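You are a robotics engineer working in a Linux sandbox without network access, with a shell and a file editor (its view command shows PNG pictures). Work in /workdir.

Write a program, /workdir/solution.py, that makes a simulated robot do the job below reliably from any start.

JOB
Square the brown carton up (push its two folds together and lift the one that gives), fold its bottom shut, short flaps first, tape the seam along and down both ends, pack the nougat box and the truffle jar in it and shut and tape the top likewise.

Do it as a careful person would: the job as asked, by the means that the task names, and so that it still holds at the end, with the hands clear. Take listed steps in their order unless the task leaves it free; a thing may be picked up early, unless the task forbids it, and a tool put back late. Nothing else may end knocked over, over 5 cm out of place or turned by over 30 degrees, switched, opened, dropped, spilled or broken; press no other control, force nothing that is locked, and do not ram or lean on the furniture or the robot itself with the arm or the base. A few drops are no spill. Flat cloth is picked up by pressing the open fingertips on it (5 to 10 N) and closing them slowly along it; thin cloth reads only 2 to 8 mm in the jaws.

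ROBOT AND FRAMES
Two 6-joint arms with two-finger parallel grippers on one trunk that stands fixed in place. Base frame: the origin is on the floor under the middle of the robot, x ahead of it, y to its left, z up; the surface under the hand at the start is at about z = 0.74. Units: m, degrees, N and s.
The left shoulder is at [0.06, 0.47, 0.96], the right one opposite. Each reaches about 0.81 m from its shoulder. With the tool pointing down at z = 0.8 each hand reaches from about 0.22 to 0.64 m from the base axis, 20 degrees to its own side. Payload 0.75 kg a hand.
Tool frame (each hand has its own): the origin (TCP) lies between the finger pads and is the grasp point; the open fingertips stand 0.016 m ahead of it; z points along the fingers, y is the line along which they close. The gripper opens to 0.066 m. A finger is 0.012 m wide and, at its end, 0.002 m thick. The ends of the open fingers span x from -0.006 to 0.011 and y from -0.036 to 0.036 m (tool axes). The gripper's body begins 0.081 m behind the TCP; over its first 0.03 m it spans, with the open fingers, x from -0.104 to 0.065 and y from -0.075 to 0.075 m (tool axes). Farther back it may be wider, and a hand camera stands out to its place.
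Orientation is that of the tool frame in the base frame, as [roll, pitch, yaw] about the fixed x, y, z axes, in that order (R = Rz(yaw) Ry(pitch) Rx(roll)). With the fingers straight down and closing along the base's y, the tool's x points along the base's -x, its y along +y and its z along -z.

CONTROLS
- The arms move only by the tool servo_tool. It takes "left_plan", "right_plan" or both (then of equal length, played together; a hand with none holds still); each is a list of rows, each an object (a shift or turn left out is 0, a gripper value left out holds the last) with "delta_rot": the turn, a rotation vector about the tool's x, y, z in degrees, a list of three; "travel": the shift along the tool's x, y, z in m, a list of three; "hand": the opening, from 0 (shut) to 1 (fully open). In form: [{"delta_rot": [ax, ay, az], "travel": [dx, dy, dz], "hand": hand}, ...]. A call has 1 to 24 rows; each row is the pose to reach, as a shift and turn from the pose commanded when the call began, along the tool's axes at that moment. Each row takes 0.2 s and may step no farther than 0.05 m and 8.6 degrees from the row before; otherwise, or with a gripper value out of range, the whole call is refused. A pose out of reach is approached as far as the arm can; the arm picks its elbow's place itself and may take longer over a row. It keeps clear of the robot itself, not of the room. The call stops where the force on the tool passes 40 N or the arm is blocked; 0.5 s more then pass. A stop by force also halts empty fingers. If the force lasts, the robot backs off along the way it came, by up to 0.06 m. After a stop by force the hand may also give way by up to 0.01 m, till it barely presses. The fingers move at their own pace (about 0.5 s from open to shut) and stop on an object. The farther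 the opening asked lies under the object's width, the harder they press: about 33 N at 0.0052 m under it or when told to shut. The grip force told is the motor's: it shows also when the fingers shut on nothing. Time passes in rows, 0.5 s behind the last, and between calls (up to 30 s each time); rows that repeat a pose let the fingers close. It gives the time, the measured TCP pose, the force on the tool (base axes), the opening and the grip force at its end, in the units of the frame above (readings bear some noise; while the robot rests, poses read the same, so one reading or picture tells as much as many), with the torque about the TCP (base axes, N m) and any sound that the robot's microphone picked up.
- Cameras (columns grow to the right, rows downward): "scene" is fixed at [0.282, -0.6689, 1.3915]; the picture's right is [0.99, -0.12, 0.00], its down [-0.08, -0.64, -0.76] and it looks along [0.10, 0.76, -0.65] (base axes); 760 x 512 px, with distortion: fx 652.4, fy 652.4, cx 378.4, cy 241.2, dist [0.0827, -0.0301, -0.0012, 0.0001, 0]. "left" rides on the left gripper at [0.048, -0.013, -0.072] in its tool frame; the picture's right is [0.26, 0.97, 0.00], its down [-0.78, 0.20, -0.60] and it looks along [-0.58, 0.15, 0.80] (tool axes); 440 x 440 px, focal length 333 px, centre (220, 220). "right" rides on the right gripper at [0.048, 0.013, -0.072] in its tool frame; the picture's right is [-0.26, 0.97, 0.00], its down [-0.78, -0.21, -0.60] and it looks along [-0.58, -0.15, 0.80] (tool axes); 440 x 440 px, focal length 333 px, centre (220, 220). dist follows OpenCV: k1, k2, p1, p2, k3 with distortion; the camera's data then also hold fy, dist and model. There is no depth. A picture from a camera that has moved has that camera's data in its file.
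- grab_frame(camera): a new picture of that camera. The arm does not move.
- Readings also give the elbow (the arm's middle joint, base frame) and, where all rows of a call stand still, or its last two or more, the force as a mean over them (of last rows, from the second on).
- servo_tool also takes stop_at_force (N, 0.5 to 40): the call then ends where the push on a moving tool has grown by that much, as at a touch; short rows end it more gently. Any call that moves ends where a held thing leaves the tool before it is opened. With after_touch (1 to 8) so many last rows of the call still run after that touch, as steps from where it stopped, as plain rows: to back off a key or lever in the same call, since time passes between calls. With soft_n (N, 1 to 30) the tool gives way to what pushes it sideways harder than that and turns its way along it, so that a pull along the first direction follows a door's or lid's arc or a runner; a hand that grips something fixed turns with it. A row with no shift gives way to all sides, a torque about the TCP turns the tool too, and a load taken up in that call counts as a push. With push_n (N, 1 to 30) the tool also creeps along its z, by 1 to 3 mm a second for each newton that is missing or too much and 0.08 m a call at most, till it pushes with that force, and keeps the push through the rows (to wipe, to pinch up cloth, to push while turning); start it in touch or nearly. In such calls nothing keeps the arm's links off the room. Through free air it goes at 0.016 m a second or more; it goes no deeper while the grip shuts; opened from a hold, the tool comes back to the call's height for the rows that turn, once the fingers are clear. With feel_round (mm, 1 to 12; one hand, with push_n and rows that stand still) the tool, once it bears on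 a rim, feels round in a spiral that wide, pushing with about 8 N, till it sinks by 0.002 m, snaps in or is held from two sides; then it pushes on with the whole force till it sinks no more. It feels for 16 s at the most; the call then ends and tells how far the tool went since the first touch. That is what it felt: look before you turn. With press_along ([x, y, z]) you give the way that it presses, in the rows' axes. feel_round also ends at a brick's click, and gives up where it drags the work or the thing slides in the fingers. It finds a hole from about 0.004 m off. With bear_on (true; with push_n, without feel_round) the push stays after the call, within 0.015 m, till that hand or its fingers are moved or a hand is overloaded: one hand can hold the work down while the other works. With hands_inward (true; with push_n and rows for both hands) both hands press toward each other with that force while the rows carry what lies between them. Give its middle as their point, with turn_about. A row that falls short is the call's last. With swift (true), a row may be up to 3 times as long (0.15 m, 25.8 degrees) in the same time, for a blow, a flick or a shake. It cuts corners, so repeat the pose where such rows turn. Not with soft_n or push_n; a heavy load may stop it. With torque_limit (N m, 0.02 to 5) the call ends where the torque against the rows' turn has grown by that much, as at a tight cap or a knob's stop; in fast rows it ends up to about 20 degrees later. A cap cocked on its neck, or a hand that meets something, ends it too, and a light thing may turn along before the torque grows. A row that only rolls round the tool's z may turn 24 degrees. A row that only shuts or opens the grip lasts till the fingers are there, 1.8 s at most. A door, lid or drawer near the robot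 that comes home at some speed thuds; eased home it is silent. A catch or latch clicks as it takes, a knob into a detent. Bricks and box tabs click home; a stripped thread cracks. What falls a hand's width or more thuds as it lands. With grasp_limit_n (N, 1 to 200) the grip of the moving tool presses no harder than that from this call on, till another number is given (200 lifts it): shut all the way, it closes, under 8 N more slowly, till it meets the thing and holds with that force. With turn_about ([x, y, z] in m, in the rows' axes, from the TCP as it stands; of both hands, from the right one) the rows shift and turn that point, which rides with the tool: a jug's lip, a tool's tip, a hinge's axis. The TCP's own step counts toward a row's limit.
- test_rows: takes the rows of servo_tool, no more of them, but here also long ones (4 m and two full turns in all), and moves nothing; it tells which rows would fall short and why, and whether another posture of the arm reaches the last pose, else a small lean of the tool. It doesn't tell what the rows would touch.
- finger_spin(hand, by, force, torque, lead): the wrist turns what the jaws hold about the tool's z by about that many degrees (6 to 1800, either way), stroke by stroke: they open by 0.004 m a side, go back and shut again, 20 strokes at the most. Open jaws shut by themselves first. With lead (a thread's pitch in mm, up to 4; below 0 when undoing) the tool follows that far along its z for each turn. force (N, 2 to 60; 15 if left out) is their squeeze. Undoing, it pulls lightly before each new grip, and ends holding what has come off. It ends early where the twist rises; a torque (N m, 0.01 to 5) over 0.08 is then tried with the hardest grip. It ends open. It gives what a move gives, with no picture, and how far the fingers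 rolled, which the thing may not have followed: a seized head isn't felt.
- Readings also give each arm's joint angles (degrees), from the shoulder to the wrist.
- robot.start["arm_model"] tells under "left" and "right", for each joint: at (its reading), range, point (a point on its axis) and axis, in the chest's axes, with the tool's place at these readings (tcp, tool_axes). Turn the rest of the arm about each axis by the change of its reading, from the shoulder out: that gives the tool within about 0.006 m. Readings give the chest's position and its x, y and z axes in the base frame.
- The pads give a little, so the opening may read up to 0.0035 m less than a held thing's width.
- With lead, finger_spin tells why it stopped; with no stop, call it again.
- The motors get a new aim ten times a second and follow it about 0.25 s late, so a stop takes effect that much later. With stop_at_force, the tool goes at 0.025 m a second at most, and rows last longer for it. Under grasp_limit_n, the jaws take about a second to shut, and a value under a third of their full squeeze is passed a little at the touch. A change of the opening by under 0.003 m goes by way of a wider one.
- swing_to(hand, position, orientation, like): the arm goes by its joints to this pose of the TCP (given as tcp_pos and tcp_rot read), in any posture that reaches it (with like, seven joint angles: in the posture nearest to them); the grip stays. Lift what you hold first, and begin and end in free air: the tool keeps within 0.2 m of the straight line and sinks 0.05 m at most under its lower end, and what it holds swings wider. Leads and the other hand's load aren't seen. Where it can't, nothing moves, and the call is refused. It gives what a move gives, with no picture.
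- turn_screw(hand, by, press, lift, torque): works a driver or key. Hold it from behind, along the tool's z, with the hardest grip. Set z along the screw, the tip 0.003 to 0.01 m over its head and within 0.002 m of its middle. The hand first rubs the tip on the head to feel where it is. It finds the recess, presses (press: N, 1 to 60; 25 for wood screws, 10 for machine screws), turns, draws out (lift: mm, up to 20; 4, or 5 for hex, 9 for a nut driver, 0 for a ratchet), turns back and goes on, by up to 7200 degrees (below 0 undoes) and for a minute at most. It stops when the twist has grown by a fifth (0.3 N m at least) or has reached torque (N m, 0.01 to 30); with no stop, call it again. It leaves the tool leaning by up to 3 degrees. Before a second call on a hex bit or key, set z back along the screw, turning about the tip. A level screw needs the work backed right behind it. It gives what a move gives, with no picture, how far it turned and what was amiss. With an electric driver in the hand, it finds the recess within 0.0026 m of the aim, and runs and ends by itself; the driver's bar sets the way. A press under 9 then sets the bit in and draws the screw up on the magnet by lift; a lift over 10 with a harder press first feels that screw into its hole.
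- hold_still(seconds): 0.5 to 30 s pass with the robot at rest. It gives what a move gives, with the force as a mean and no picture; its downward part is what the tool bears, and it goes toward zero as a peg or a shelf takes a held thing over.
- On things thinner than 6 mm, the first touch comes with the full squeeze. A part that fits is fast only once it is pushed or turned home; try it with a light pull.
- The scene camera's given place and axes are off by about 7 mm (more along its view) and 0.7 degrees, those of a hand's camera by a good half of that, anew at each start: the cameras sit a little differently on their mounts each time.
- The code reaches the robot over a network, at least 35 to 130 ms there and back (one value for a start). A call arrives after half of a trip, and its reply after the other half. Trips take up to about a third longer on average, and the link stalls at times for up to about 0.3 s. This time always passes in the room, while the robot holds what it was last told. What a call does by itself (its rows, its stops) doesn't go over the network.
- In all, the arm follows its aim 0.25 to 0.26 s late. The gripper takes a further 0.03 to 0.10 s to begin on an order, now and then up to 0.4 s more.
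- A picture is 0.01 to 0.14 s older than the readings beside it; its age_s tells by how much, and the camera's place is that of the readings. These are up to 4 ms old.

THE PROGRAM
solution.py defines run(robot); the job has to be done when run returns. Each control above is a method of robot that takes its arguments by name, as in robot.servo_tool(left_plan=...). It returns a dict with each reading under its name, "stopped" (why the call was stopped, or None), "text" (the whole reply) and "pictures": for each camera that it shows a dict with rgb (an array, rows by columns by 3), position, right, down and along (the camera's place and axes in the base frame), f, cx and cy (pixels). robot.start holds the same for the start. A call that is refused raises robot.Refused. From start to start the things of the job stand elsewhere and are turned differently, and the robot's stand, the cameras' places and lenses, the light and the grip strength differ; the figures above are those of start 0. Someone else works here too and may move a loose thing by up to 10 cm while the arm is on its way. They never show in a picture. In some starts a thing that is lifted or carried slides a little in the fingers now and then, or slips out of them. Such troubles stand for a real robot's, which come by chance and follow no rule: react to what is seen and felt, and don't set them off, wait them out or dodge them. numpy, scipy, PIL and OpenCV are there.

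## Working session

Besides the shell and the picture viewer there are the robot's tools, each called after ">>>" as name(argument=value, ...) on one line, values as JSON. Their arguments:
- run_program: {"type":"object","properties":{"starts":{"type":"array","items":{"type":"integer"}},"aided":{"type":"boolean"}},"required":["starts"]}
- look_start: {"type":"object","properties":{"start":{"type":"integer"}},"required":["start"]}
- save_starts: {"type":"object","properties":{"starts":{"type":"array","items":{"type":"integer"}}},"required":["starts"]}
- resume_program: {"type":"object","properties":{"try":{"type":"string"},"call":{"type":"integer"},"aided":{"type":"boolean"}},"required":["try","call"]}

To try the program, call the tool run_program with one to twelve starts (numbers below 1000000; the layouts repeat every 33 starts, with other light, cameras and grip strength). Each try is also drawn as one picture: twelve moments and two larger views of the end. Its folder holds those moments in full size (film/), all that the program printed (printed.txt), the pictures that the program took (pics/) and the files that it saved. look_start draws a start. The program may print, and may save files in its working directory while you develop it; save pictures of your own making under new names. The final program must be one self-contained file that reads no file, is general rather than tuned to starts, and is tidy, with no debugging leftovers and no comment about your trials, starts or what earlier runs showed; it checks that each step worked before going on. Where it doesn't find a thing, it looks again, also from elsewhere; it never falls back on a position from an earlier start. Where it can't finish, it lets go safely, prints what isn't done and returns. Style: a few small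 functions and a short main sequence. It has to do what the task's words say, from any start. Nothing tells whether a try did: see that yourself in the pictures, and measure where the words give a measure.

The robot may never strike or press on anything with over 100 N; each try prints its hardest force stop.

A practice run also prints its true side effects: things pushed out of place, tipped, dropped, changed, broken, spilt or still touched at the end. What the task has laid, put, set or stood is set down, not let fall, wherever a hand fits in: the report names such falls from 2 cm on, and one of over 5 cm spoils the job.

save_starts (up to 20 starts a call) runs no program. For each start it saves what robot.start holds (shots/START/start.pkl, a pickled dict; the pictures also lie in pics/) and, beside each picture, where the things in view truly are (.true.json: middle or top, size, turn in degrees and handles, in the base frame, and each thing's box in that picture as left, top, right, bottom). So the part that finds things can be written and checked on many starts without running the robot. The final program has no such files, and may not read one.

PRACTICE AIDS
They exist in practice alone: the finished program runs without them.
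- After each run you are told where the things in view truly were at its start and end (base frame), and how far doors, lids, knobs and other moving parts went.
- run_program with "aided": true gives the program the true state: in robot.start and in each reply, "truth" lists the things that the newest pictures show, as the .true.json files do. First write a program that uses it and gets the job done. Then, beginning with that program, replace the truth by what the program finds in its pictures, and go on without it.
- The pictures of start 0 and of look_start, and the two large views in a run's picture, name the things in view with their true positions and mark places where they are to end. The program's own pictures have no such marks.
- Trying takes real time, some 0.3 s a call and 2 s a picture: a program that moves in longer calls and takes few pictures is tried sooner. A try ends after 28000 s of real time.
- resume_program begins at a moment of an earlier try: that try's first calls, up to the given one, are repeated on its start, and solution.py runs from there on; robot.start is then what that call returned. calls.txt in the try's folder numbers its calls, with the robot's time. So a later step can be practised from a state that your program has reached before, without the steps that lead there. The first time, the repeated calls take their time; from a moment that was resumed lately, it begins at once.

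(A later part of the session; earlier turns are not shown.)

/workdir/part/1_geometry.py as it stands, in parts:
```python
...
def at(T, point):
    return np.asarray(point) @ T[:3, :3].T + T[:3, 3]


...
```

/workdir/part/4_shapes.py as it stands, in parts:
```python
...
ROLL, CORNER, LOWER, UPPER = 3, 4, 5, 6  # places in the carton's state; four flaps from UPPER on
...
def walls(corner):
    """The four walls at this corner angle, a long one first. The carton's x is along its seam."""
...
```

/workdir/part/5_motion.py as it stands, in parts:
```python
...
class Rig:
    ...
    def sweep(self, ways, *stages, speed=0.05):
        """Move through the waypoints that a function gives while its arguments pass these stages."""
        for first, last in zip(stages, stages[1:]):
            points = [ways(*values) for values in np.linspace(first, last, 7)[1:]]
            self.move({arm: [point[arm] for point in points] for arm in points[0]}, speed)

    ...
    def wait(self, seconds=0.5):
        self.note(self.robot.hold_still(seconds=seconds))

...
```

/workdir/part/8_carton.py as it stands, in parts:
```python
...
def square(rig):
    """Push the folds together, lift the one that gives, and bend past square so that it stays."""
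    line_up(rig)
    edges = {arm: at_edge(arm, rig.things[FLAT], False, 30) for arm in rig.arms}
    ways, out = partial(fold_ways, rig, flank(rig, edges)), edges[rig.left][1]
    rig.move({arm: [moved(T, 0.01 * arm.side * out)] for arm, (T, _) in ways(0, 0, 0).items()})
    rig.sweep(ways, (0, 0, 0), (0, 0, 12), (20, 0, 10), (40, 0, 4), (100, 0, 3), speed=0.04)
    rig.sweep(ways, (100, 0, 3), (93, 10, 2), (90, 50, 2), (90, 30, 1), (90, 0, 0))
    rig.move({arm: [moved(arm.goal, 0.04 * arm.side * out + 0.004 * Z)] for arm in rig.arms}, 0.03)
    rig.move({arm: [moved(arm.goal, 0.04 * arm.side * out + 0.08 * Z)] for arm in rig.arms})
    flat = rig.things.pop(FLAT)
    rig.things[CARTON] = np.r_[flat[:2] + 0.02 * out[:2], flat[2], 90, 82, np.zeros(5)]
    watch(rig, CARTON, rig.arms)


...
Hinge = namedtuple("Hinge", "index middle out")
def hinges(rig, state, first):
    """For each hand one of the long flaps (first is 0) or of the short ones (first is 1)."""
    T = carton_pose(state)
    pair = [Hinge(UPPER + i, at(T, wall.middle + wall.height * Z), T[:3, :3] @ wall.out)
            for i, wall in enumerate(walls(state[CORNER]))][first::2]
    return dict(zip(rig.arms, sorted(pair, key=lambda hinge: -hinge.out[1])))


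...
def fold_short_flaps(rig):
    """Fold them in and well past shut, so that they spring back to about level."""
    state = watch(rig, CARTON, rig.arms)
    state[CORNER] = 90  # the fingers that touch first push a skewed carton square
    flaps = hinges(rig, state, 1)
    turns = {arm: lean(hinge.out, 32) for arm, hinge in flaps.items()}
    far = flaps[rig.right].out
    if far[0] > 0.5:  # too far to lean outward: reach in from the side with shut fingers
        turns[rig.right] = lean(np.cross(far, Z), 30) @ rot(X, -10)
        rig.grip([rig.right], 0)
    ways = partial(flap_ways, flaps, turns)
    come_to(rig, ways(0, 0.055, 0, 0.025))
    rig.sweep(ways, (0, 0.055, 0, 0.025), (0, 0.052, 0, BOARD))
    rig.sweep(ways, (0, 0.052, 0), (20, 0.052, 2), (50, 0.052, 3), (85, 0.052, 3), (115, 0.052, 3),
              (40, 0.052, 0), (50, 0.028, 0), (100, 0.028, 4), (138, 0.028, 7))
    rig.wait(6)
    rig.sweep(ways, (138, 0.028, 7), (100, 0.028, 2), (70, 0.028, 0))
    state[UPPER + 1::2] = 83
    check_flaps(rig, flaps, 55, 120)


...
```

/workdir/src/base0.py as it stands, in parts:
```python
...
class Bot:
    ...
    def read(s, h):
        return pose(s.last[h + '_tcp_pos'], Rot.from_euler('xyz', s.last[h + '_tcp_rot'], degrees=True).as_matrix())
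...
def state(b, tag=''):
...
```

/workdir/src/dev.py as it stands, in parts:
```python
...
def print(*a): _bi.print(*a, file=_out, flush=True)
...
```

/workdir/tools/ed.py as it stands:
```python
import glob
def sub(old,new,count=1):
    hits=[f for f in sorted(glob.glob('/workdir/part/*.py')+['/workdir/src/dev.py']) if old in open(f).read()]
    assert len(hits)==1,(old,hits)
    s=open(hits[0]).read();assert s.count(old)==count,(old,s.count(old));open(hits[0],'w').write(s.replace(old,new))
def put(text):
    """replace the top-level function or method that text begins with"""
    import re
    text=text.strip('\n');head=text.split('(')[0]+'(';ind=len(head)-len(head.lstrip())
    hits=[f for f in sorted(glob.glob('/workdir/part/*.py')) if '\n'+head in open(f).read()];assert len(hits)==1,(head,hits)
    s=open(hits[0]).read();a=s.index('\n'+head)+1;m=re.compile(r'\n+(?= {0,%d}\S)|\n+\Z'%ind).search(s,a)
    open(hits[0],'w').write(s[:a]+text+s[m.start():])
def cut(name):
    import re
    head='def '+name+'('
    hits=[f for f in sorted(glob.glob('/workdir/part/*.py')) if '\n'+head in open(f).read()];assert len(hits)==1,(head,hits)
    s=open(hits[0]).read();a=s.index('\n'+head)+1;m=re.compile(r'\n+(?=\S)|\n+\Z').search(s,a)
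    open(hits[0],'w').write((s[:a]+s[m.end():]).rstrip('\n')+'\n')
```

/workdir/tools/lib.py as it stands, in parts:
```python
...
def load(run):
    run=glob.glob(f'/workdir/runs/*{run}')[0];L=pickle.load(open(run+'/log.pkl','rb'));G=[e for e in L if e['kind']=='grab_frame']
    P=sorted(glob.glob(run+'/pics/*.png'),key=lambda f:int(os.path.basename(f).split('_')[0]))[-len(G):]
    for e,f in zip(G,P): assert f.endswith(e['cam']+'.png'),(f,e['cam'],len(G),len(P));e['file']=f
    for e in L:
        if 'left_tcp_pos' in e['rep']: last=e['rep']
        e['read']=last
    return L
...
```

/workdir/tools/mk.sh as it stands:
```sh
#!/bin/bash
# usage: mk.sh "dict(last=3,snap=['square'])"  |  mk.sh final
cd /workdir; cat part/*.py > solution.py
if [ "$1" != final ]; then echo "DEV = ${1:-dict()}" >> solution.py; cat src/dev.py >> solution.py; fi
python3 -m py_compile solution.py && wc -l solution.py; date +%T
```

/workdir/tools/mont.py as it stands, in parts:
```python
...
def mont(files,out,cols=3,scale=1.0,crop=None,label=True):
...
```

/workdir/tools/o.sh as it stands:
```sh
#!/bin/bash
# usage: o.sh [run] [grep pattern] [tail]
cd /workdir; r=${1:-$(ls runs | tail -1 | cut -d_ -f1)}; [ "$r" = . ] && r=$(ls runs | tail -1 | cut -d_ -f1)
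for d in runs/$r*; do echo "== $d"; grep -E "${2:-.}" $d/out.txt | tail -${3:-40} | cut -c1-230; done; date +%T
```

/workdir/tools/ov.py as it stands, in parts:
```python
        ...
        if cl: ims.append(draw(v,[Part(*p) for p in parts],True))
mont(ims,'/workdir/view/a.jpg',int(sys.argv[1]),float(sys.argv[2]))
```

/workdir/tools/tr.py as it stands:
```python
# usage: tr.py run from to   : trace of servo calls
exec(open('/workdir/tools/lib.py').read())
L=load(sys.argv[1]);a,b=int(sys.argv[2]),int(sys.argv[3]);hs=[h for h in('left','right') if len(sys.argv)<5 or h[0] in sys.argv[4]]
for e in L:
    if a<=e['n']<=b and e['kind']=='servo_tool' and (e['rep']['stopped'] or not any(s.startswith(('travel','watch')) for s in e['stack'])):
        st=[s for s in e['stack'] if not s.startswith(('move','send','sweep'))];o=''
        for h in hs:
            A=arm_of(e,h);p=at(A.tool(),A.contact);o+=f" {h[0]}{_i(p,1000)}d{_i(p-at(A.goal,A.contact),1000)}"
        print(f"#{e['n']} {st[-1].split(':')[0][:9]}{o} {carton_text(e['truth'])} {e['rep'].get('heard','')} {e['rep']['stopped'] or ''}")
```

```bash
cd /workdir && tools/o.sh
```

```text
== runs/054_start26
resume /workdir/runs/052_start26/key7.pkl 0.0006000000000000727
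== open centred [-90 0 79 0 0 0 1 0]
0  [0 8 49]d[0 0 0] [-1 9 48]d[-1 -1 0] [-90.3  79.2  -0.    0. ]
3  [1 4 50]d[-1 -1 1] [-1 6 48]d[-1 0 0] [-90.3  79.2  -0.    0. ]
6  [-1 3 49]d[0 0 0] [-1 3 49]d[-1 -1 0] [-90.   79.2   1.8   1.8]
9  [-4 0 49]d[-1 0 0] [-2 1 48]d[0 -1 -1] [-88.5  78.    4.2   4.4]
12  [-11 0 48]d[-2 -2 0] [-17 0 48]d[0 0 -1] [-81.6  70.5   4.5   4.9]
== shut centred [-81 0 70 0 0 1 1 1]
0  [3 8 48]d[0 0 0] [4 9 49]d[1 -1 1] [-80.8  69.9   1.3   1.3]
3  [3 4 49]d[-1 -1 0] [3 5 49]d[0 0 0] [-80.8  69.9   1.3   1.3]
6  [2 3 49]d[-1 -1 0] [1 3 49]d[-1 0 0] [-79.7  69.9   1.3   1.4]
9  [-7 3 48]d[-2 -2 0] [-9 3 48]d[0 0 0] [-73.9  69.9   1.6   1.7]
12  [-16 3 48]d[-3 -3 0] [-21 2 48]d[0 1 0] [-66.7  69.2   2.4   2.4]
15  [-22 2 48]d[-4 -4 0] [-33 2 48]d[-1 1 1] [-61.1  64.7   2.7   2.7]
== open obtuse [-61 0 64 0 0 1 1 1]
0  [-20 9 56]d[0 1 -1] [-20 8 55]d[0 0 -2] [-60.6  64.5   1.4   1.3]
3  [-19 4 55]d[-1 -1 -1] [-21 4 55]d[-1 1 -1] [-60.6  64.5   1.4   1.3]
6  [-20 2 56]d[-1 1 -1] [-20 1 55]d[0 0 -1] [-60.4  64.7   2.6   2.4]
9  [-24 1 55]d[-1 -1 -1] [-29 1 54]d[0 0 -2] [-56.1  60.4   3.1   3.3]
12  [-30 2 56]d[-1 -1 0] [-39 -1 54]d[-2 1 -1] [-51.1  57.3   3.2   3.4]
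DONE 7 exp call=305 t=564 C[370 -18 861] h-53 up0 a62 B[0 1 1 1] T[1 0 0 0]
END 306 C[370 -18 861] h-53 up0 a62 B[0 1 1 1] T[1 0 0 0]
15:08:21
```

```bash
cd /workdir && tools/o.sh 052 "DONE [456]|While"; OMP_NUM_THREADS=1 python tools/tr.py 052_start26 208 260 2>&1 | cut -c1-200
```

```text
== runs/052_start13
DONE 4 lining up call=198 t=398 C[366 -20 746] h-90 up90 a2 B[0 ? 0 0] T[0 0 0 0]
DONE 5 squaring the carton call=242 t=460 C[365 1 813] h-90 up90 a83 B[0 0 0 0] T[? 0 0 0]
DONE 6 standing it up call=262 t=500 C[365 -20 861] h-90 up0 a79 B[0 0 0 0] T[1 0 0 0]
While folding the short bottom flaps: a flap does not stay where it was folded.
While folding the short bottom flaps: a flap does not stay where it was folded.
== runs/052_start26
DONE 4 lining up call=197 t=410 C[368 -18 746] h-90 up90 a2 B[0 ? 0 0] T[0 0 0 0]
DONE 5 squaring the carton call=241 t=475 C[366 -1 813] h-89 up90 a84 B[0 0 0 0] T[? 0 0 0]
DONE 6 standing it up call=261 t=516 C[363 -15 861] h-90 up0 a79 B[0 0 1 0] T[1 0 0 0]
While folding the short bottom flaps: a flap does not stay where it was folded.
While folding the short bottom flaps: a flap does not stay where it was folded.
== runs/052_start31
DONE 4 lining up call=216 t=431 C[374 -21 746] h-89 up90 a2 B[0 0 0 0] T[0 0 0 0]
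DONE 5 squaring the carton call=260 t=496 C[372 -1 813] h-89 up90 a83 B[0 0 0 0] T[0 0 0 0]
DONE 6 standing it up call=280 t=537 C[372 -16 861] h-91 up0 a78 B[0 0 1 0] T[1 0 0 0]
While folding the short bottom flaps: a flap does not stay where it was folded.
While folding the short bottom flaps: a flap does not stay where it was folded.
15:08:30
#209 grip l[363 167 799]d[-1 0 -1] r[367 -206 799]d[0 -1 -1] C[368 -18 746] h-90 up90 a2 B[0 ? 0 0] T[0 0 0 0]  
#211 flank l[363 169 740]d[-1 2 0] r[366 -207 740]d[0 -2 0] C[368 -18 746] h-90 up90 a2 B[0 0 0 0] T[0 0 0 0]  
#213 square l[364 163 742]d[1 1 1] r[366 -201 744]d[-1 -1 0] C[368 -18 746] h-90 up90 a2 B[0 0 0 0] T[0 0 0 0]  
#215 square l[365 151 742]d[2 -1 2] r[368 -190 746]d[2 0 2] C[369 -19 746] h-90 up90 a2 B[0 0 0 0] T[0 0 0 0]  
#217 square l[363 150 743]d[0 -1 2] r[369 -184 793]d[3 -2 0] C[368 -16 769] h-89 up90 a14 B[0 0 0 0] T[0 0 0 0]  
#219 square l[363 143 742]d[0 -1 2] r[364 -166 834]d[-2 -1 -1] C[366 -12 790] h-90 up90 a39 B[0 0 0 0] T[0 0 0 0]  
#221 square l[365 107 742]d[2 3 1] r[365 -76 882]d[0 -3 -1] C[368 15 814] h-90 up90 a99 B[? ? 0 0] T[0 0 0 0]  
#223 square l[362 107 775]d[-2 0 -1] r[364 -84 885]d[-1 1 0] C[368 11 831] h-89 up89 a103 B[? 0 0 0] T[0 0 0 0]  
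#225 square l[373 50 891]d[8 9 -3] r[370 -95 883]d[4 -5 -2] C[375 -23 888] h-90 up90 a135 B[? 0 0 0] T[0 0 0 0]  
#227 square l[362 84 841]d[-2 -1 0] r[365 -91 884]d[-1 -1 -1] C[366 -3 863] h-89 up90 a121 B[0 0 0 0] T[0 0 0 0]  
#229 square l[362 112 741]d[-2 0 0] r[367 -91 885]d[2 -1 0] C[366 8 814] h-89 up90 a91 B[0 0 0 0] T[0 0 0 0]  
#231 square l[363 151 745]d[0 -1 0] r[366 -129 889]d[0 1 0] C[366 0 813] h-89 up90 a84 B[? 0 0 0] T[0 0 0 0]  
#233 square l[363 192 825]d[0 0 0] r[365 -168 967]d[-1 2 -2] C[366 0 813] h-89 up90 a84 B[? 0 0 0] T[0 0 0 0]  
#249 grip l[293 169 1035]d[1 0 4] r[230 -26 876]d[-1 -2 -1] C[366 -1 813] h-89 up90 a84 B[0 0 0 0] T[? 0 0 0]  
#250 lead l[293 168 1035]d[1 0 4] r[275 -25 899]d[0 -1 -1] C[367 -1 816] h-89 up89 a84 B[0 0 0 0] T[? 0 0 0]  
#251 grip l[293 168 1035]d[1 0 4] r[276 -25 902]d[0 -1 2] C[370 0 816] h-90 up86 a82 B[0 0 -12 0] T[? 0 0 0]  
#252 lead l[293 168 1035]d[1 0 4] r[432 -42 959]d[1 0 5] C[364 -14 862] h-91 up1 a79 B[0 0 1 0] T[? 0 0 0]  
#253 grip l[293 168 1035]d[1 0 4] r[432 -41 959]d[1 1 5] C[363 -15 861] h-90 up0 a79 B[0 0 1 0] T[? 0 0 0]  
#254 lead l[293 168 1035]d[1 0 4] r[433 -44 1004]d[1 -2 0] C[363 -15 861] h-90 up0 a79 B[0 0 1 0] T[? 0 0 0]  
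```

```bash
cd /workdir && python - <<'E'
exec(open('tools/ed.py').read())
sub('''    state[CORNER] = 90  # the fingers that touch first push a skewed carton square
''','')
sub('''    pair = [Hinge(UPPER + i, at(T, wall.middle + wall.height * Z), T[:3, :3] @ wall.out)
            for i, wall in enumerate(walls(state[CORNER]))][first::2]''','''    pair = [Hinge(UPPER + i, at(T, middle @ out * out + height * Z), T[:3, :3] @ out)
            for i, (middle, _, out, _, height) in enumerate(walls(state[CORNER]))][first::2]''')
sub('''    rig.sweep(ways, (100, 0, 3), (93, 10, 2), (90, 50, 2), (90, 30, 1), (90, 0, 0))''','''    rig.sweep(ways, (100, 0, 3), (93, 10, 2), (90, 48, 2))
    rig.wait(8)
    rig.sweep(ways, (90, 48, 2), (90, 30, 1), (92, 0, 0))''')
E
tools/mk.sh "dict(snap=['square','draw_tape','turn_over','pack','fold_short_flaps','fold_long_flaps'],tries=1)"
```

```text
1424 solution.py
15:08:49
```

>>> resume_program(try="runs/052_start26", call=197, aided=true)

```text
start 26: the program ran to its end; ended at 1124 s after 385 calls; force stops 0; side effects: truffle jar was let fall 3 cm into its place; picture: runs/055_start26/film.png
truly, at the start (base frame, m): brown carton middle [0.455, 0.02, 0.742], turned -90.0 degrees; nougat box middle [0.508, 0.251, 0.757], turned -147.0 degrees; brown carton inside top [0.41, 0.02, 0.813], turned -90.0 degrees; truffle jar middle [0.363, -0.264, 0.776], turned -54.0 degrees; brown carton back bottom flap middle [0.369, -0.12, 0.751], turned to 0.0 degrees (shut 90.0, open 0.0); brown carton left bottom flap middle [0.373, 0.05, 0.748], turned to 0.0 degrees (shut 90.0, open 0.0); brown carton front bottom flap middle [0.369, 0.02, 0.742], turned to 0.0 degrees (shut 90.0, open 0.0); brown carton left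 wall middle [0.455, 0.05, 0.748], turned to 2.0 degrees (shut 90.0, open 0.0); brown carton back wall middle [0.455, -0.12, 0.751], turned to 178.0 degrees (shut 90.0, open 0.0); brown carton right wall middle [0.455, -0.15, 0.744], turned to 2.0 degrees (shut 90.0, open 0.0); brown carton left top flap middle [0.537, 0.05, 0.748], turned to 0.0 degrees (shut 90.0, open 0.0); brown carton back top flap middle [0.541, -0.12, 0.751], turned to 0.0 degrees (shut 90.0, open 0.0); brown carton right top flap middle [0.537, -0.15, 0.744], turned to -0.0 degrees (shut 90.0, open 0.0); brown carton front top flap middle [0.541, 0.02, 0.742], turned to 0.0 degrees (shut 90.0, open 0.0); red tape gun middle [0.489, -0.416, 0.769], turned 10.0 degrees
truly, at the end (base frame, m): brown carton middle [0.337, -0.099, 0.792], turned 160.0 degrees; nougat box middle [0.354, -0.053, 0.764], turned -23.0 degrees; brown carton inside top [0.362, -0.031, 0.748], turned 160.0 degrees; truffle jar middle [0.363, -0.571, 0.776], turned 138.0 degrees; brown carton right top flap middle [0.266, 0.004, 0.875], turned to -0.0 degrees (shut 90.0, open 0.0); brown carton back top flap middle [0.397, 0.065, 0.86], turned to -61.4 degrees (shut 90.0, open 0.0); red tape gun middle [0.509, -0.475, 0.769], turned -21.0 degrees; brown carton back wall middle [0.386, 0.036, 0.792], turned to 90.2 degrees (shut 90.0, open 0.0); brown carton right wall middle [0.266, 0.004, 0.792], turned to 89.8 degrees (shut 90.0, open 0.0); brown carton left top flap middle [0.457, -0.067, 0.875], turned to 0.0 degrees (shut 90.0, open 0.0); brown carton right bottom flap middle [0.299, -0.008, 0.745], turned to 89.7 degrees (shut 90.0, open 0.0); brown carton front top flap middle [0.325, -0.129, 0.859], turned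 to -63.8 degrees (shut 90.0, open 0.0); brown carton back bottom flap middle [0.374, 0.003, 0.742], turned to 90.0 degrees (shut 90.0, open 0.0); brown carton left wall middle [0.457, -0.067, 0.792], turned to 89.8 degrees (shut 90.0, open 0.0); brown carton front bottom flap middle [0.349, -0.065, 0.742], turned to 90.0 degrees (shut 90.0, open 0.0); brown carton left bottom flap middle [0.423, -0.054, 0.745], turned to 89.7 degrees (shut 90.0, open 0.0)
truly, parts that move: brown carton back bottom flap turns from 90 (shut) to 0 (open) degrees: 0 at the start, -11.9 to 90.3 on the way, 90 at the end; brown carton left bottom flap turns from 90 (shut) to 0 (open) degrees: 0 at the start, 0 to 138.4 on the way, 89.7 at the end; brown carton front bottom flap turns from 90 (shut) to 0 (open) degrees: 0 at the start, -1.2 to 90.3 on the way, 90 at the end; brown carton left wall turns from 90 (shut) to 0 (open) degrees: 2 at the start, 2 to 135 on the way, 89.8 at the end; brown carton back wall turns from 90 (shut) to 0 (open) degrees: 178 at the start, 45 to 178 on the way, 90.2 at the end; brown carton right wall turns from 90 (shut) to 0 (open) degrees: 2 at the start, 2 to 135 on the way, 89.8 at the end; brown carton left top flap turns from 90 (shut) to 0 (open) degrees: 0 at the start, 0 to 0 on the way, 0 at the end; brown carton back top flap turns from 90 (shut) to 0 (open) degrees: 0 at the start, -107.6 to 3.2 on the way, -61.4 at the end
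```

```bash
cd /workdir && tools/o.sh; OMP_NUM_THREADS=1 python tools/tr.py $(ls runs | tail -1) 220 600 2>&1 | cut -c1-200
```

```text
== runs/055_start26
#303 carton [363 -15] [-90 0 87 0 -2 86 0 87] s=0.97 (0s) | C[365 -15 861] h-90 up0 a87 B[-1 83 -1 82] T[0 0 0 0]
#303 carton [363 -15] [-90 0 87 0 -2 89 0 90] s=0.97 (0s) | C[365 -15 861] h-90 up0 a87 B[-1 83 -1 82] T[0 0 0 0]
DONE 7 folding the short bottom flaps call=304 t=586 C[365 -15 861] h-90 up0 a87 B[-1 83 -1 82] T[0 0 0 0]
#310 carton [363 -15] [-90 0 87 0 -3 93 0 93] s=0.97 (0s) | C[365 -15 861] h-90 up0 a87 B[-1 83 -1 82] T[0 0 0 0]
#310 carton [363 -15] [-90 0 87 0 -2 96 0 96] s=0.97 (0s) | C[365 -15 861] h-90 up0 a87 B[-1 83 -1 82] T[0 0 0 0]
DONE 8 turning the carton call=318 t=611 C[364 -19 861] h-21 up0 a87 B[0 82 -1 82] T[0 0 1 0]
#324 carton [361 -19] [-22 0 87 0 0 97 -1 96] s=0.98 (0s) | C[364 -19 861] h-21 up0 a87 B[0 82 -1 82] T[0 0 1 0]
#324 carton [361 -19] [-22 0 87 0 0 98 -1 96] s=0.98 (0s) | C[364 -19 861] h-21 up0 a87 B[0 82 -1 82] T[0 0 1 0]
#357 carton [372 -18] [-23 0 90 0 52 99 51 96] s=0.99 (0s) | C[375 -19 861] h-22 up0 a90 B[51 87 51 87] T[1 0 0 0]
#357 carton [372 -18] [-23 0 90 0 52 100 52 96] s=0.99 (0s) | C[375 -19 861] h-22 up0 a90 B[51 87 51 87] T[1 0 0 0]
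DONE 9 folding the long bottom flaps call=358 t=680 C[375 -19 861] h-22 up0 a90 B[51 87 51 87] T[1 0 0 0]
#364 carton [372 -19] [-23 0 90 0 52 102 51 96] s=0.98 (0s) | C[375 -19 861] h-22 up0 a90 B[51 87 51 87] T[1 0 0 0]
#364 carton [372 -19] [-23 0 90 0 52 103 51 96] s=0.98 (0s) | C[375 -19 861] h-22 up0 a90 B[51 87 51 87] T[1 0 0 0]
#368 tape gun [631 -565] [-19] s=0.84 (1s) | err [-2 2] yaw -19.0 tilt 0 z 0.769
#372 tape gun [630 -567] [-20] s=0.81 (1s) | err [-2 1] yaw -19.0 tilt 0 z 0.769
#458 carton [372 -20] [-22 0 90 0 89 91 94 90] s=0.99 (1s) | C[374 -19 861] h-22 up0 a90 B[90 90 90 90] T[1 0 0 0]
#458 carton [372 -20] [-22 0 90 0 89 91 98 90] s=0.99 (1s) | C[374 -19 861] h-22 up0 a90 B[90 90 90 90] T[1 0 0 0]
DONE 10 taping the bottom call=467 t=871 C[374 -20 861] h-22 up0 a90 B[90 90 90 90] T[1 0 ? 0]
#475 carton [372 -20] [-22 0 90 0 89 91 97 90] s=0.99 (1s) | C[374 -19 861] h-22 up0 a90 B[90 90 90 90] T[1 0 0 0]
#475 carton [372 -20] [-22 0 90 0 89 90 97 90] s=0.99 (1s) | C[374 -19 861] h-22 up0 a90 B[90 90 90 90] T[1 0 0 0]
#497 carton [363 -21] [-23 0 90 90 1 1 1 0] s=0.98 (1s) | C[365 -21 792] h157 up180 a90 B[90 90 ? 90] T[0 0 0 0]
#497 carton [363 -21] [-23 0 90 90 1 1 1 0] s=0.98 (1s) | C[365 -21 792] h157 up180 a90 B[90 90 ? 90] T[0 0 0 0]
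DONE 11 turning the carton over call=498 t=962 C[365 -21 792] h157 up180 a90 B[90 90 ? 90] T[0 0 0 0]
#504 carton [363 -21] [-23 0 90 90 1 1 1 0] s=0.98 (0s) | C[365 -21 792] h157 up180 a90 B[90 90 ? 90] T[0 0 0 0]
#504 carton [363 -21] [-23 0 90 90 1 1 1 0] s=0.98 (0s) | C[365 -21 792] h157 up180 a90 B[90 90 ? 90] T[0 0 0 0]
#522 carton [363 -22] [-23 0 90 90 -64 0 -61 0] s=0.98 (0s) | C[365 -22 792] h157 up180 a90 B[90 90 90 90] T[-64 0 -62 0]
#522 carton [363 -22] [-23 0 90 90 -64 0 -61 0] s=0.98 (0s) | C[365 -22 792] h157 up180 a90 B[90 90 90 90] T[-64 0 -62 0]
DONE 12 spreading the long flaps call=523 t=1022 C[365 -22 792] h157 up180 a90 B[90 90 90 90] T[-64 0 -62 0]
#529 carton [363 -22] [-23 0 90 90 -63 0 -61 0] s=0.98 (1s) | C[365 -22 792] h157 up180 a90 B[90 90 90 90] T[-64 0 -62 0]
#529 carton [363 -22] [-23 0 90 90 -63 0 -61 0] s=0.98 (0s) | C[365 -22 792] h157 up180 a90 B[90 90 90 90] T[-64 0 -62 0]
#533 nougat box [510 392] [0 0] s=0.98 (0s) | err [-4 2] yaw 0.0 tilt 0 z 0.757
#539 nougat box [509 391] [1 0] s=0.99 (0s) | err [-5 1] yaw 0.0 tilt 0 z 0.757
DONE 13 packing the nougat box call=556 t=1075 C[361 -31 792] h160 up180 a90 B[? 90 90 90] T[-64 0 -61 0]
#562 carton [359 -32] [-21 0 90 90 -63 0 -61 0] s=0.94 (0s) | C[362 -32 792] h160 up180 a90 B[90 90 90 90] T[-64 0 -61 0]
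#562 carton [359 -32] [-21 0 90 90 -63 0 -61 0] s=0.94 (0s) | C[362 -32 792] h160 up180 a90 B[90 90 90 90] T[-64 0 -61 0]
#566 truffle jar [362 -570] [0 0] s=0.91 (0s) | err [0 1] yaw 136.0 tilt 0 z 0.776
#573 truffle jar [362 -570] [0 0] s=0.96 (0s) | err [0 1] yaw 136.0 tilt 0 z 0.776
While packing the truffle jar: the truffle jar slipped out of the fingers.
FAILED packing the truffle jar
END 582 C[362 -32 792] h160 up180 a90 B[90 90 90 90] T[-64 0 -61 0]
15:28:33
#221 square l[365 107 742]d[2 2 1] r[366 -76 882]d[0 -3 -1] C[369 15 814] h-90 up90 a99 B[? ? 0 0] T[0 0 0 0]  
#223 square l[362 107 775]d[-2 0 -1] r[364 -84 885]d[-2 1 0] C[368 11 831] h-89 up90 a103 B[? 0 0 0] T[0 0 0 0]  
#225 square l[368 52 887]d[4 6 -2] r[369 -93 884]d[3 -3 -1] C[374 -21 887] h-90 up89 a135 B[? 0 0 0] T[0 0 0 0]  
#228 square l[362 84 840]d[-1 -1 -1] r[366 -90 884]d[0 0 -1] C[369 -3 863] h-89 up89 a121 B[0 0 0 0] T[0 0 0 0]  
#230 square l[362 111 741]d[-1 0 0] r[366 -87 885]d[0 -1 0] C[368 9 813] h-89 up90 a93 B[0 0 0 0] T[0 0 0 0]  
#232 square l[362 150 745]d[0 -1 0] r[366 -125 889]d[0 1 0] C[368 8 814] h-89 up90 a92 B[? 0 0 0] T[0 0 0 0]  
#234 square l[362 191 824]d[0 0 0] r[366 -164 967]d[0 2 -2] C[368 8 814] h-89 up90 a92 B[? 0 0 0] T[0 0 0 0]  
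#250 grip l[292 177 1031]d[-2 1 0] r[232 -7 879]d[-1 -1 0] C[368 8 814] h-89 up90 a92 B[0 0 0 0] T[? 0 0 0]  
#251 lead l[292 177 1031]d[-2 1 0] r[276 -7 900]d[0 -2 -1] C[368 7 816] h-89 up89 a91 B[0 0 0 0] T[? 0 0 0]  
#252 grip l[292 178 1031]d[-2 1 0] r[277 -6 902]d[0 -1 2] C[371 8 817] h-91 up87 a89 B[0 0 -12 0] T[? 0 0 0]  
#253 lead l[292 178 1031]d[-2 2 0] r[434 -33 959]d[2 -1 5] C[364 -16 862] h-90 up0 a87 B[0 0 1 0] T[? 0 0 0]  
#254 grip l[291 178 1031]d[-2 2 0] r[434 -33 959]d[3 -1 5] C[364 -15 861] h-90 up0 a87 B[0 0 0 0] T[? 0 0 0]  
#255 lead l[291 178 1031]d[-2 2 0] r[433 -34 1004]d[2 -2 0] C[364 -15 861] h-90 up0 a87 B[0 0 0 0] T[? 0 0 0]  
#271 come_to l[368 116 960]d[0 0 -1] r[355 -147 961]d[-1 0 1] C[364 -15 861] h-90 up0 a87 B[0 0 0 0] T[1 0 0 0]  
#273 fold_shor l[368 95 958]d[1 1 1] r[358 -125 957]d[1 -1 0] C[364 -15 861] h-90 up0 a87 B[0 0 0 0] T[1 0 0 0]  
#275 fold_shor l[370 80 956]d[4 4 0] r[361 -111 953]d[3 -4 -2] C[364 -16 861] h-90 up0 a87 B[0 12 0 11] T[1 0 0 0]  
#277 fold_shor l[370 55 942]d[5 5 -1] r[362 -86 940]d[4 -5 -3] C[364 -16 861] h-90 up0 a87 B[0 46 0 45] T[1 0 0 0]  
#279 fold_shor l[371 37 919]d[7 7 0] r[365 -66 919]d[5 -5 0] C[365 -15 861] h-90 up0 a87 B[0 83 0 83] T[0 0 1 0]  
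#281 fold_shor l[370 32 901]d[6 0 9] r[366 -63 902]d[6 1 10] C[366 -15 861] h-90 up0 a87 B[0 105 0 107] T[0 0 1 0]  
#283 fold_shor l[364 60 946]d[-1 1 -1] r[358 -89 947]d[-1 1 -1] C[364 -15 861] h-90 up0 a87 B[0 55 0 56] T[1 0 0 0]  
#285 fold_shor l[366 68 927]d[0 0 0] r[358 -99 928]d[0 1 0] C[364 -15 861] h-90 up0 a87 B[0 55 0 56] T[1 0 0 0]  
#287 fold_shor l[372 58 911]d[7 6 1] r[364 -89 911]d[6 -5 1] C[368 -15 861] h-90 up0 a87 B[-1 100 -1 99] T[-2 0 3 0]  
#289 fold_shor l[365 59 892]d[-1 -1 -1] r[358 -89 894]d[0 1 1] C[366 -15 861] h-90 up0 a87 B[-1 138 -1 138] T[0 0 2 0]  
#292 fold_shor l[365 53 908]d[0 1 -1] r[358 -85 908]d[-1 -1 -2] C[365 -15 861] h-90 up0 a87 B[-1 105 -1 104] T[0 0 0 0]  
#294 fold_shor l[364 58 922]d[-1 1 -1] r[358 -88 923]d[-1 0 0] C[365 -15 861] h-90 up0 a87 B[-1 83 -1 82] T[0 0 0 0]  
#296 check_fla l[367 79 997]d[0 0 1] r[358 -110 996]d[0 -1 -1] C[365 -15 861] h-90 up0 a87 B[-1 83 -1 82] T[0 0 0 0]  
#312 grip l[290 1 994]d[-1 1 -2] r[301 -188 1076]d[1 0 4] C[365 -15 861] h-90 up0 a87 B[-1 83 -1 82] T[0 0 0 0]  
#313 lead l[291 -1 956]d[0 0 0] r[301 -188 1076]d[1 0 4] C[365 -15 861] h-90 up0 a87 B[-1 83 -1 82] T[0 0 0 0]  
#314 grip l[291 -1 956]d[0 0 0] r[301 -188 1076]d[2 0 4] C[365 -15 861] h-90 up0 a87 B[0 82 -1 82] T[0 0 1 0]  
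#315 lead l[321 -80 956]d[1 1 0] r[301 -188 1076]d[2 0 4] C[364 -19 862] h-22 up0 a87 B[0 82 -1 82] T[0 0 1 0]  
#316 grip l[321 -81 956]d[1 0 0] r[301 -188 1076]d[2 1 4] C[364 -19 861] h-21 up0 a87 B[0 82 -1 82] T[0 0 1 0]  
#317 lead l[319 -80 1004]d[-1 1 -2] r[301 -188 1076]d[2 1 4] C[364 -19 861] h-21 up0 a87 B[0 82 -1 82] T[0 0 1 0]  
#327 come_to l[411 105 957]d[1 1 0] r[310 -144 955]d[-1 -1 -2] C[364 -19 861] h-21 up0 a87 B[0 82 -1 82] T[0 0 1 0]  
#329 fold_long l[397 71 957]d[0 0 0] r[323 -110 956]d[-1 0 -1] C[364 -19 861] h-21 up0 a87 B[0 82 -1 82] T[0 0 1 0]  
#331 fold_long l[390 53 961]d[0 1 -1] r[332 -92 960]d[0 0 -2] C[364 -19 861] h-21 up0 a87 B[0 82 -1 82] T[0 0 1 0]  
#333 fold_long l[391 45 961]d[7 6 -1] r[340 -81 960]d[3 -3 -2] C[368 -19 861] h-22 up0 a88 B[8 82 8 83] T[0 0 1 0]  
#335 fold_long l[389 35 959]d[11 11 -2] r[350 -69 957]d[6 -7 -5] C[371 -18 861] h-23 up0 a90 B[23 83 21 83] T[0 0 1 0]  
#337 fold_long l[387 24 952]d[14 14 -5] r[357 -59 951]d[8 -10 -6] C[374 -18 861] h-23 up0 a90 B[38 86 39 86] T[0 0 1 0]  
#339 fold_long l[384 14 945]d[15 12 -3] r[360 -49 943]d[8 -9 -4] C[374 -18 861] h-23 up0 a90 B[57 87 57 87] T[0 0 1 0]  
#341 fold_long l[381 7 934]d[15 11 -1] r[362 -41 932]d[8 -7 -2] C[374 -17 861] h-23 up0 a90 B[75 89 74 89] T[0 0 1 0]  
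#343 fold_long l[367 -6 921]d[2 0 1] r[355 -32 920]d[0 0 0] C[373 -19 861] h-23 up0 a90 B[90 90 90 90] T[2 0 0 0]  
#346 fold_long l[368 -3 942]d[1 0 3] r[354 -35 940]d[0 1 1] C[374 -19 861] h-23 up0 a90 B[68 88 69 88] T[1 0 0 0]  
#348 fold_long l[378 24 961]d[0 0 0] r[343 -61 961]d[0 1 0] C[375 -19 861] h-22 up0 a90 B[51 87 51 87] T[1 0 0 0]  
#350 check_fla l[391 55 1023]d[1 -1 2] r[330 -95 1021]d[0 0 0] C[375 -19 861] h-22 up0 a90 B[51 87 51 87] T[1 0 0 0]  
#369 grip l[301 149 1071]d[1 -1 1] r[476 -668 983]d[-1 -2 -2] C[375 -19 861] h-22 up0 a90 B[51 87 51 87] T[1 0 0 0]  
#373 close_on l[301 149 1071]d[1 -1 1] r[467 -473 754]d[1 0 1] C[375 -19 861] h-22 up0 a90 B[51 87 51 87] T[1 0 0 0]  
#374 grip l[301 149 1071]d[1 -1 1] r[467 -473 753]d[1 0 0] C[375 -19 861] h-22 up0 a90 B[51 87 51 87] T[1 0 0 0]  
#375 lift l[301 149 1071]d[1 -1 1] r[466 -472 942]d[0 1 -1] C[375 -19 861] h-22 up0 a90 B[51 87 51 87] T[1 0 0 0]  
#381 grip l[302 149 1071]d[1 -1 1] r[472 -156 868]d[1 2 0] C[375 -19 861] h-22 up0 a90 B[51 87 51 87] T[1 0 0 0]  
#385 come_to l[317 5 981]d[0 0 1] r[473 -156 868]d[2 3 1] C[375 -19 861] h-22 up0 a90 B[51 87 51 87] T[1 0 0 0]  
#387 hold_shut l[316 5 952]d[-1 0 -3] r[474 -155 868]d[2 4 1] C[375 -19 861] h-22 up0 a90 B[55 87 54 87] T[1 0 0 0]  
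#389 hold_shut l[316 5 943]d[0 0 -4] r[474 -155 868]d[2 4 1] C[374 -19 861] h-22 up0 a90 B[66 88 64 88] T[1 0 0 0]  
#391 hold_shut l[316 7 933]d[-1 2 -5] r[474 -155 868]d[2 4 1] C[374 -19 861] h-22 up0 a90 B[78 89 76 89] T[1 0 0 0]  
#393 hold_shut l[315 7 922]d[-1 2 -7] r[474 -155 868]d[2 4 1] C[374 -19 861] h-22 up0 a90 B[89 90 89 90] T[1 0 0 0]  
#395 hold_shut l[317 5 921]d[0 0 1] r[474 -155 868]d[2 4 1] C[374 -19 861] h-22 up0 a90 B[90 90 90 90] T[1 0 0 0]  
#397 draw_tape l[317 5 921]d[0 0 1] r[500 -73 868]d[-2 0 0] C[374 -19 861] h-22 up0 a90 B[90 90 90 90] T[1 0 0 0]  
#399 draw_tape l[317 5 921]d[0 0 1] r[478 -64 866]d[0 0 -3] C[374 -19 861] h-22 up0 a90 B[90 90 90 90] T[1 0 0 0]  
#401 draw_tape l[317 5 921]d[0 0 1] r[474 -63 863]d[-4 0 -6] C[374 -19 861] h-22 up0 a90 B[90 90 90 90] T[1 0 0 0]  
#403 draw_tape l[317 5 921]d[0 0 1] r[469 -54 919]d[-9 10 6] C[374 -19 861] h-22 up0 a90 B[90 90 90 90] T[1 0 0 0]  
#405 draw_tape l[317 5 921]d[0 0 1] r[469 -55 933]d[-5 8 3] C[374 -19 861] h-22 up0 a90 B[90 90 90 90] T[1 0 0 0]  
#407 draw_tape l[317 5 921]d[0 0 1] r[455 -53 928]d[0 1 -3] C[374 -19 861] h-22 up0 a90 B[90 90 90 90] T[1 0 0 0]  
#409 draw_tape l[317 5 921]d[0 1 0] r[448 -52 923]d[2 -2 -2] C[374 -19 861] h-22 up0 a90 B[90 90 90 90] T[1 0 0 0] rip 
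#411 draw_tape l[317 5 921]d[0 1 0] r[389 -25 923]d[-2 1 -3] C[374 -19 861] h-22 up0 a90 B[90 90 90 90] T[1 0 0 0] rip, rip 
#413 hold_asid l[318 6 970]d[1 1 0] r[388 -26 923]d[-2 1 -3] C[374 -19 861] h-22 up0 a90 B[90 90 90 90] T[1 0 0 0]  
#415 grip l[318 6 971]d[1 1 1] r[388 -26 923]d[-2 1 -3] C[374 -19 861] h-22 up0 a90 B[90 90 90 90] T[1 0 0 0]  
#419 come_to l[393 32 940]d[0 2 0] r[387 -26 923]d[-4 1 -3] C[374 -19 861] h-22 up0 a90 B[90 90 90 90] T[1 0 0 0]  
#421 hold_asid l[394 31 920]d[1 1 0] r[386 -26 923]d[-4 0 -3] C[374 -19 861] h-22 up0 a90 B[90 90 90 90] T[1 0 0 0]  
#423 draw_tape l[393 31 920]d[0 1 0] r[334 -4 922]d[-1 -1 -3] C[374 -19 861] h-22 up0 a90 B[90 90 90 90] T[1 0 0 0] rip, rip 
#425 draw_tape l[393 31 920]d[0 1 0] r[274 21 919]d[-8 1 -7] C[374 -20 861] h-22 up0 a90 B[90 90 90 90] T[1 0 0 0] rip, rip 
#427 draw_tape l[393 31 920]d[0 1 0] r[257 31 922]d[-6 3 -4] C[374 -20 861] h-22 up0 a90 B[90 90 90 90] T[1 0 0 0]  
#429 draw_tape l[393 31 920]d[0 1 0] r[261 29 903]d[-3 2 -5] C[374 -20 861] h-22 up0 a90 B[90 90 90 90] T[1 0 0 0]  
#431 draw_tape l[393 31 920]d[0 1 0] r[268 26 900]d[2 0 -1] C[374 -20 861] h-22 up0 a90 B[90 90 90 90] T[1 0 0 0] rip 
#433 draw_tape l[393 31 920]d[0 1 0] r[268 25 868]d[2 -2 0] C[374 -19 861] h-22 up0 a90 B[90 90 90 90] T[1 0 0 0]  
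#435 draw_tape l[393 31 920]d[0 1 0] r[268 25 868]d[2 -1 0] C[374 -19 861] h-22 up0 a90 B[90 90 90 90] T[1 0 0 0] snap 
#437 draw_tape l[393 31 920]d[0 1 0] r[238 39 867]d[-1 1 -1] C[374 -19 861] h-22 up0 a90 B[90 90 90 90] T[1 0 0 0]  
#439 draw_tape l[393 31 920]d[0 1 0] r[172 79 1144]d[-2 0 -1] C[374 -19 861] h-22 up0 a90 B[90 90 90 90] T[1 0 0 0]  
#441 draw_tape l[408 67 1000]d[-1 0 0] r[172 79 1144]d[-2 0 -1] C[374 -19 861] h-22 up0 a90 B[90 90 90 90] T[1 0 0 0]  
#448 lay_gun_d l[300 459 1024]d[0 -1 0] r[503 -489 863]d[-1 0 -1] C[374 -20 861] h-22 up0 a90 B[? 90 ? ?] T[1 0 ? ?]  
#449 lay_gun_d l[299 459 1024]d[-1 -1 0] r[458 -475 754]d[1 -3 1] C[374 -20 861] h-22 up0 a90 B[? ? ? ?] T[1 0 ? ?]  
#450 grip l[299 459 1024]d[-1 -1 0] r[460 -474 754]d[2 -2 1] C[374 -20 861] h-22 up0 a90 B[? ? ? ?] T[1 0 ? ?]  
#451 let_go l[299 459 1024]d[-1 -1 0] r[457 -473 851]d[-1 -1 -3] C[374 -20 861] h-22 up0 a90 B[90 90 ? ?] T[1 0 ? ?]  
#480 grip l[414 85 918]d[-1 1 -4] r[329 -124 921]d[1 0 -1] C[374 -19 861] h-22 up0 a90 B[90 90 90 90] T[1 0 0 0]  
#482 turn_over l[406 52 861]d[6 5 -1] r[344 -91 860]d[0 -3 -1] C[377 -20 861] h-23 up0 a90 B[90 90 90 90] T[1 0 0 0]  
#484 turn_over l[393 48 865]d[5 1 72] r[337 -88 863]d[5 -1 69] C[366 -20 865] h156 up100 a90 B[90 90 90 90] T[0 0 0 0]  
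#486 turn_over l[389 49 793]d[1 1 0] r[335 -90 793]d[3 -3 0] C[364 -21 792] h157 up180 a90 B[90 90 90 90] T[0 0 0 0]  
#488 turn_over l[407 95 853]d[0 1 -1] r[314 -133 853]d[1 1 0] C[365 -20 792] h157 up180 a90 B[90 90 90 90] T[0 0 0 0]  
#508 come_to l[379 13 941]d[1 -1 0] r[348 -57 940]d[0 -1 -1] C[365 -21 792] h157 up180 a90 B[90 90 ? 90] T[0 0 0 0]  
#509 spread_fl l[377 14 904]d[-1 -1 0] r[347 -56 904]d[0 1 0] C[365 -21 792] h157 up180 a90 B[90 90 ? 90] T[0 0 0 0]  
#510 spread_fl l[393 56 902]d[-5 -7 7] r[327 -101 900]d[0 4 5] C[363 -23 792] h158 up180 a90 B[90 90 ? 90] T[-28 0 -23 0]  
#511 spread_fl l[406 85 831]d[-4 -5 2] r[317 -129 831]d[1 3 2] C[363 -24 792] h157 up180 a90 B[90 90 ? 90] T[-110 0 -106 0]  
#513 spread_fl l[409 89 852]d[-2 -2 3] r[315 -133 850]d[0 0 1] C[365 -22 792] h157 up180 a90 B[90 90 ? 90] T[-89 0 -82 0]  
#514 spread_fl l[399 63 895]d[0 0 0] r[327 -107 895]d[0 -1 -1] C[365 -22 792] h157 up180 a90 B[90 90 ? 90] T[-64 0 -62 0]  
#515 check_fla l[408 84 968]d[0 0 1] r[318 -126 967]d[0 0 0] C[365 -22 792] h157 up180 a90 B[90 90 ? 90] T[-64 0 -62 0]  
#534 grip l[441 561 977]d[3 1 1] r[298 -197 1017]d[-1 -2 0] C[365 -22 792] h157 up180 a90 B[? 90 90 90] T[-64 0 -62 0]  
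#540 close_on l[512 392 752]d[0 1 0] r[298 -197 1017]d[-1 -2 0] C[365 -22 792] h157 up180 a90 B[? 90 90 90] T[-64 0 -62 0]  
#542 grip l[513 392 751]d[0 1 -1] r[298 -197 1017]d[-1 -2 0] C[365 -22 792] h157 up180 a90 B[? 90 90 90] T[-64 0 -62 0]  
#544 lift l[514 390 872]d[1 -1 0] r[298 -197 1017]d[-1 -2 0] C[365 -22 792] h157 up180 a90 B[? 90 90 90] T[-64 0 -62 0]  
#548 set_down l[353 -50 762]d[-2 0 1] r[298 -460 1024]d[-2 0 0] C[364 -23 792] h158 up180 a90 B[? 90 90 90] T[-64 0 -62 0]  
#550 set_down l[355 -54 761]d[0 -3 10] r[298 -460 1024]d[-2 0 0] C[366 -26 792] h158 up180 a90 B[? 90 90 90] T[-64 0 -62 0]  
#552 grip l[355 -53 761]d[0 -3 10] r[298 -460 1023]d[-2 0 -1] C[361 -31 792] h160 up180 a90 B[? 90 90 90] T[-64 0 -61 0]  
#554 let_go l[353 -51 923]d[-1 -1 1] r[298 -461 1023]d[-2 -1 -1] C[361 -31 792] h160 up180 a90 B[? 90 90 90] T[-64 0 -61 0]  
#567 grip l[292 146 1019]d[1 0 0] r[298 -743 1002]d[1 1 -1] C[362 -32 792] h160 up180 a90 B[90 90 90 90] T[-64 0 -61 0]  
#574 close_on l[291 146 1020]d[0 0 1] r[360 -573 781]d[1 0 0] C[362 -32 792] h160 up180 a90 B[90 90 90 90] T[-64 0 -61 0]  
#576 grip l[291 146 1020]d[0 0 1] r[360 -573 780]d[1 0 0] C[362 -32 792] h160 up180 a90 B[90 90 90 90] T[-64 0 -61 0]  
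#578 lift l[292 146 1020]d[1 0 1] r[362 -572 889]d[3 1 -12] C[362 -32 792] h160 up180 a90 B[90 90 90 90] T[-64 0 -61 0]  stopped in row 8 (right hand): the held thing left the tool; the commanded pose
```

```bash
cd /workdir && OMP_NUM_THREADS=1 python - <<'E'
exec(open('/workdir/tools/lib.py').read())
L=load('055_start26')
for e in L:
    if e['n'] in (374,375,542,544,576,578): print(e['n'],{k:v for k,v in e['rep'].items() if 'gap' in k or 'gripper' in k or k in('stopped','heard','t')})
print([ (e['n'],e['cam']) for e in L if e['kind']=='grab_frame' and (455<e['n']<470 or e['n']>570)])
E
cat tools/lib.py; ls runs/055_start26/pics | grep png | tail -12; cat tools/mont.py
```

```text
374 {'stopped': None, 't': 710.0, 'left_finger_gap': 0.066, 'left_gripper_force': 0.1, 'right_finger_gap': 0.0216, 'right_gripper_force': 27.1}
375 {'stopped': None, 't': 713.0, 'left_finger_gap': 0.066, 'left_gripper_force': 0.1, 'right_finger_gap': 0.0216, 'right_gripper_force': 27.2}
542 {'stopped': None, 't': 1052.5, 'left_finger_gap': 0.0495, 'left_gripper_force': 26.5, 'right_finger_gap': 0.0658, 'right_gripper_force': 0.0}
544 {'stopped': None, 't': 1054.8, 'left_finger_gap': 0.0495, 'left_gripper_force': 26.8, 'right_finger_gap': 0.0658, 'right_gripper_force': 0.1}
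576 {'stopped': None, 't': 1119.5, 'left_finger_gap': 0.0655, 'left_gripper_force': 0.2, 'right_finger_gap': 0.0513, 'right_gripper_force': 27.0}
578 {'stopped': 'stopped in row 8 (right hand): the held thing left the tool; the commanded pose is now the measured one', 't': 1122.0, 'left_finger_gap': 0.0655, 'left_gripper_force': 0.0, 'right_finger_gap': 0.0, 'right_gripper_force': 21.2}
[(457, 'left'), (458, 'right'), (462, 'left'), (466, 'right'), (573, 'right'), (575, 'scene'), (577, 'scene'), (579, 'scene'), (582, 'scene')]
import glob,pickle,time,sys,os
exec(''.join(open(f).read() for f in sorted(glob.glob('/workdir/part/*.py'))))
_d=open('/workdir/src/dev.py').read();exec(_d[_d.index('def _things'):_d.index('class Spy')])
np.set_printoptions(precision=3,suppress=True,linewidth=200)
sys.path.insert(0,'/workdir/tools');from mont import mont
SH={s.name:s for s in (FLAT,CARTON,NOUGAT,JAR,GUN)}
PAL=np.uint8([[200,120,60],[220,220,220],[150,190,190],[70,130,190],[90,60,150],[0,120,255],[0,255,255],[0,0,255],[0,200,0],[0,0,0]])
def load(run):
    run=glob.glob(f'/workdir/runs/*{run}')[0];L=pickle.load(open(run+'/log.pkl','rb'));G=[e for e in L if e['kind']=='grab_frame']
    P=sorted(glob.glob(run+'/pics/*.png'),key=lambda f:int(os.path.basename(f).split('_')[0]))[-len(G):]
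    for e,f in zip(G,P): assert f.endswith(e['cam']+'.png'),(f,e['cam'],len(G),len(P));e['file']=f
    for e in L:
        if 'left_tcp_pos' in e['rep']: last=e['rep']
        e['read']=last
    return L
def arm_of(e,h):
    a=Arm(h,1 if h=='left' else -1);d=e['arms'][h];r=e['read'];a.offsets,a.mount,a.goal,a.push,a.aim,a.contact=[d[k] for k in ('offsets','mount','goal','push','aim','contact')];a.held=d['held']
    a.read=pose(r[h+'_tcp_pos'],Rotation.from_euler('xyz',r[h+'_tcp_rot'],degrees=True).as_matrix());a.gap=r[h+'_finger_gap'];return a
def view_of(L,e):
    a=arm_of(e,e['cam']);a.table_colour=L[-1]['arms'][a.name]['table'];return View(a,dict(rgb=cv2.imread(e['file'])[:,:,::-1].copy(),f=332.7,cx=220,cy=220))
def views_at(L,n,k): return [view_of(L,e) for e in [e for e in L if e['n']<=n and e['cam'] in ('left','right')][-k:]]
def draw(v,parts=None,classes=False):
    im=np.ascontiguousarray(PAL[v.colours] if classes else np.uint8(v.rgb[:,:,::-1]))
    if parts:
        for p in outline(v,parts)[2]:
            if np.abs(p).max()<1e4: cv2.circle(im,(int(round(p[0])),int(round(p[1]))),1,(0,255,0),-1)
    return im
598_scene.png
600_scene.png
602_scene.png
608_left.png
609_right.png
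613_right.png
615_scene.png
620_right.png
622_scene.png
624_scene.png
626_scene.png
629_scene.png
import sys,cv2,numpy as np
def mont(files,out,cols=3,scale=1.0,crop=None,label=True):
    ims=[]
    for f in files:
        im=cv2.imread(f) if isinstance(f,str) else f
        if crop: im=im[crop[1]:crop[3],crop[0]:crop[2]]
        im=cv2.resize(im,None,fx=scale,fy=scale,interpolation=cv2.INTER_AREA if scale<1 else cv2.INTER_CUBIC)
        if label and isinstance(f,str): cv2.putText(im,f[-34:],(3,12),0,0.4,(0,255,255),1)
        ims.append(im)
    h=max(i.shape[0] for i in ims);w=max(i.shape[1] for i in ims)
    rows=(len(ims)+cols-1)//cols
    M=np.zeros((h*rows,w*cols,3),np.uint8)
    for k,i in enumerate(ims): M[k//cols*h:k//cols*h+i.shape[0],k%cols*w:k%cols*w+i.shape[1]]=i
    cv2.imwrite(out,M)
if __name__=='__main__':
    out,cols,scale=sys.argv[1],int(sys.argv[2]),float(sys.argv[3])
    fs=sys.argv[4:];crop=None
    if fs[0].startswith('c='): crop=[int(x) for x in fs[0][2:].split(',')];fs=fs[1:]
    mont(fs,out,cols,scale,crop)
```

```bash
cd /workdir && cat > tools/pic.py <<'E'
# usage: pic.py cols scale [c=l,t,r,b] RUN:n,n,n ...   pictures by call number (nearest at or after n)
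exec(open('/workdir/tools/lib.py').read())
A=sys.argv[3:];crop=None
if A[0].startswith('c='): crop=[int(x) for x in A.pop(0)[2:].split(',')]
ims=[]
for a in A:
    r,ns=a.split(':');L=load(r)
    for n in ns.split(','):
        e=next(e for e in L if e['n']>=int(n) and 'file' in e);im=cv2.imread(e['file'])
        if crop and e['cam']=='scene': im=im[crop[1]:crop[3],crop[0]:crop[2]].copy()
        cv2.putText(im,f"{r[-10:]} #{e['n']}",(3,12),0,0.4,(0,255,255),1);ims.append(im)
mont(ims,'/workdir/view/a.jpg',int(sys.argv[1]),float(sys.argv[2]))
E
OMP_NUM_THREADS=1 python tools/pic.py 3 1 c=120,60,560,500 055_start26:457,462,466,404,562,573
```

```text
(no output)
```

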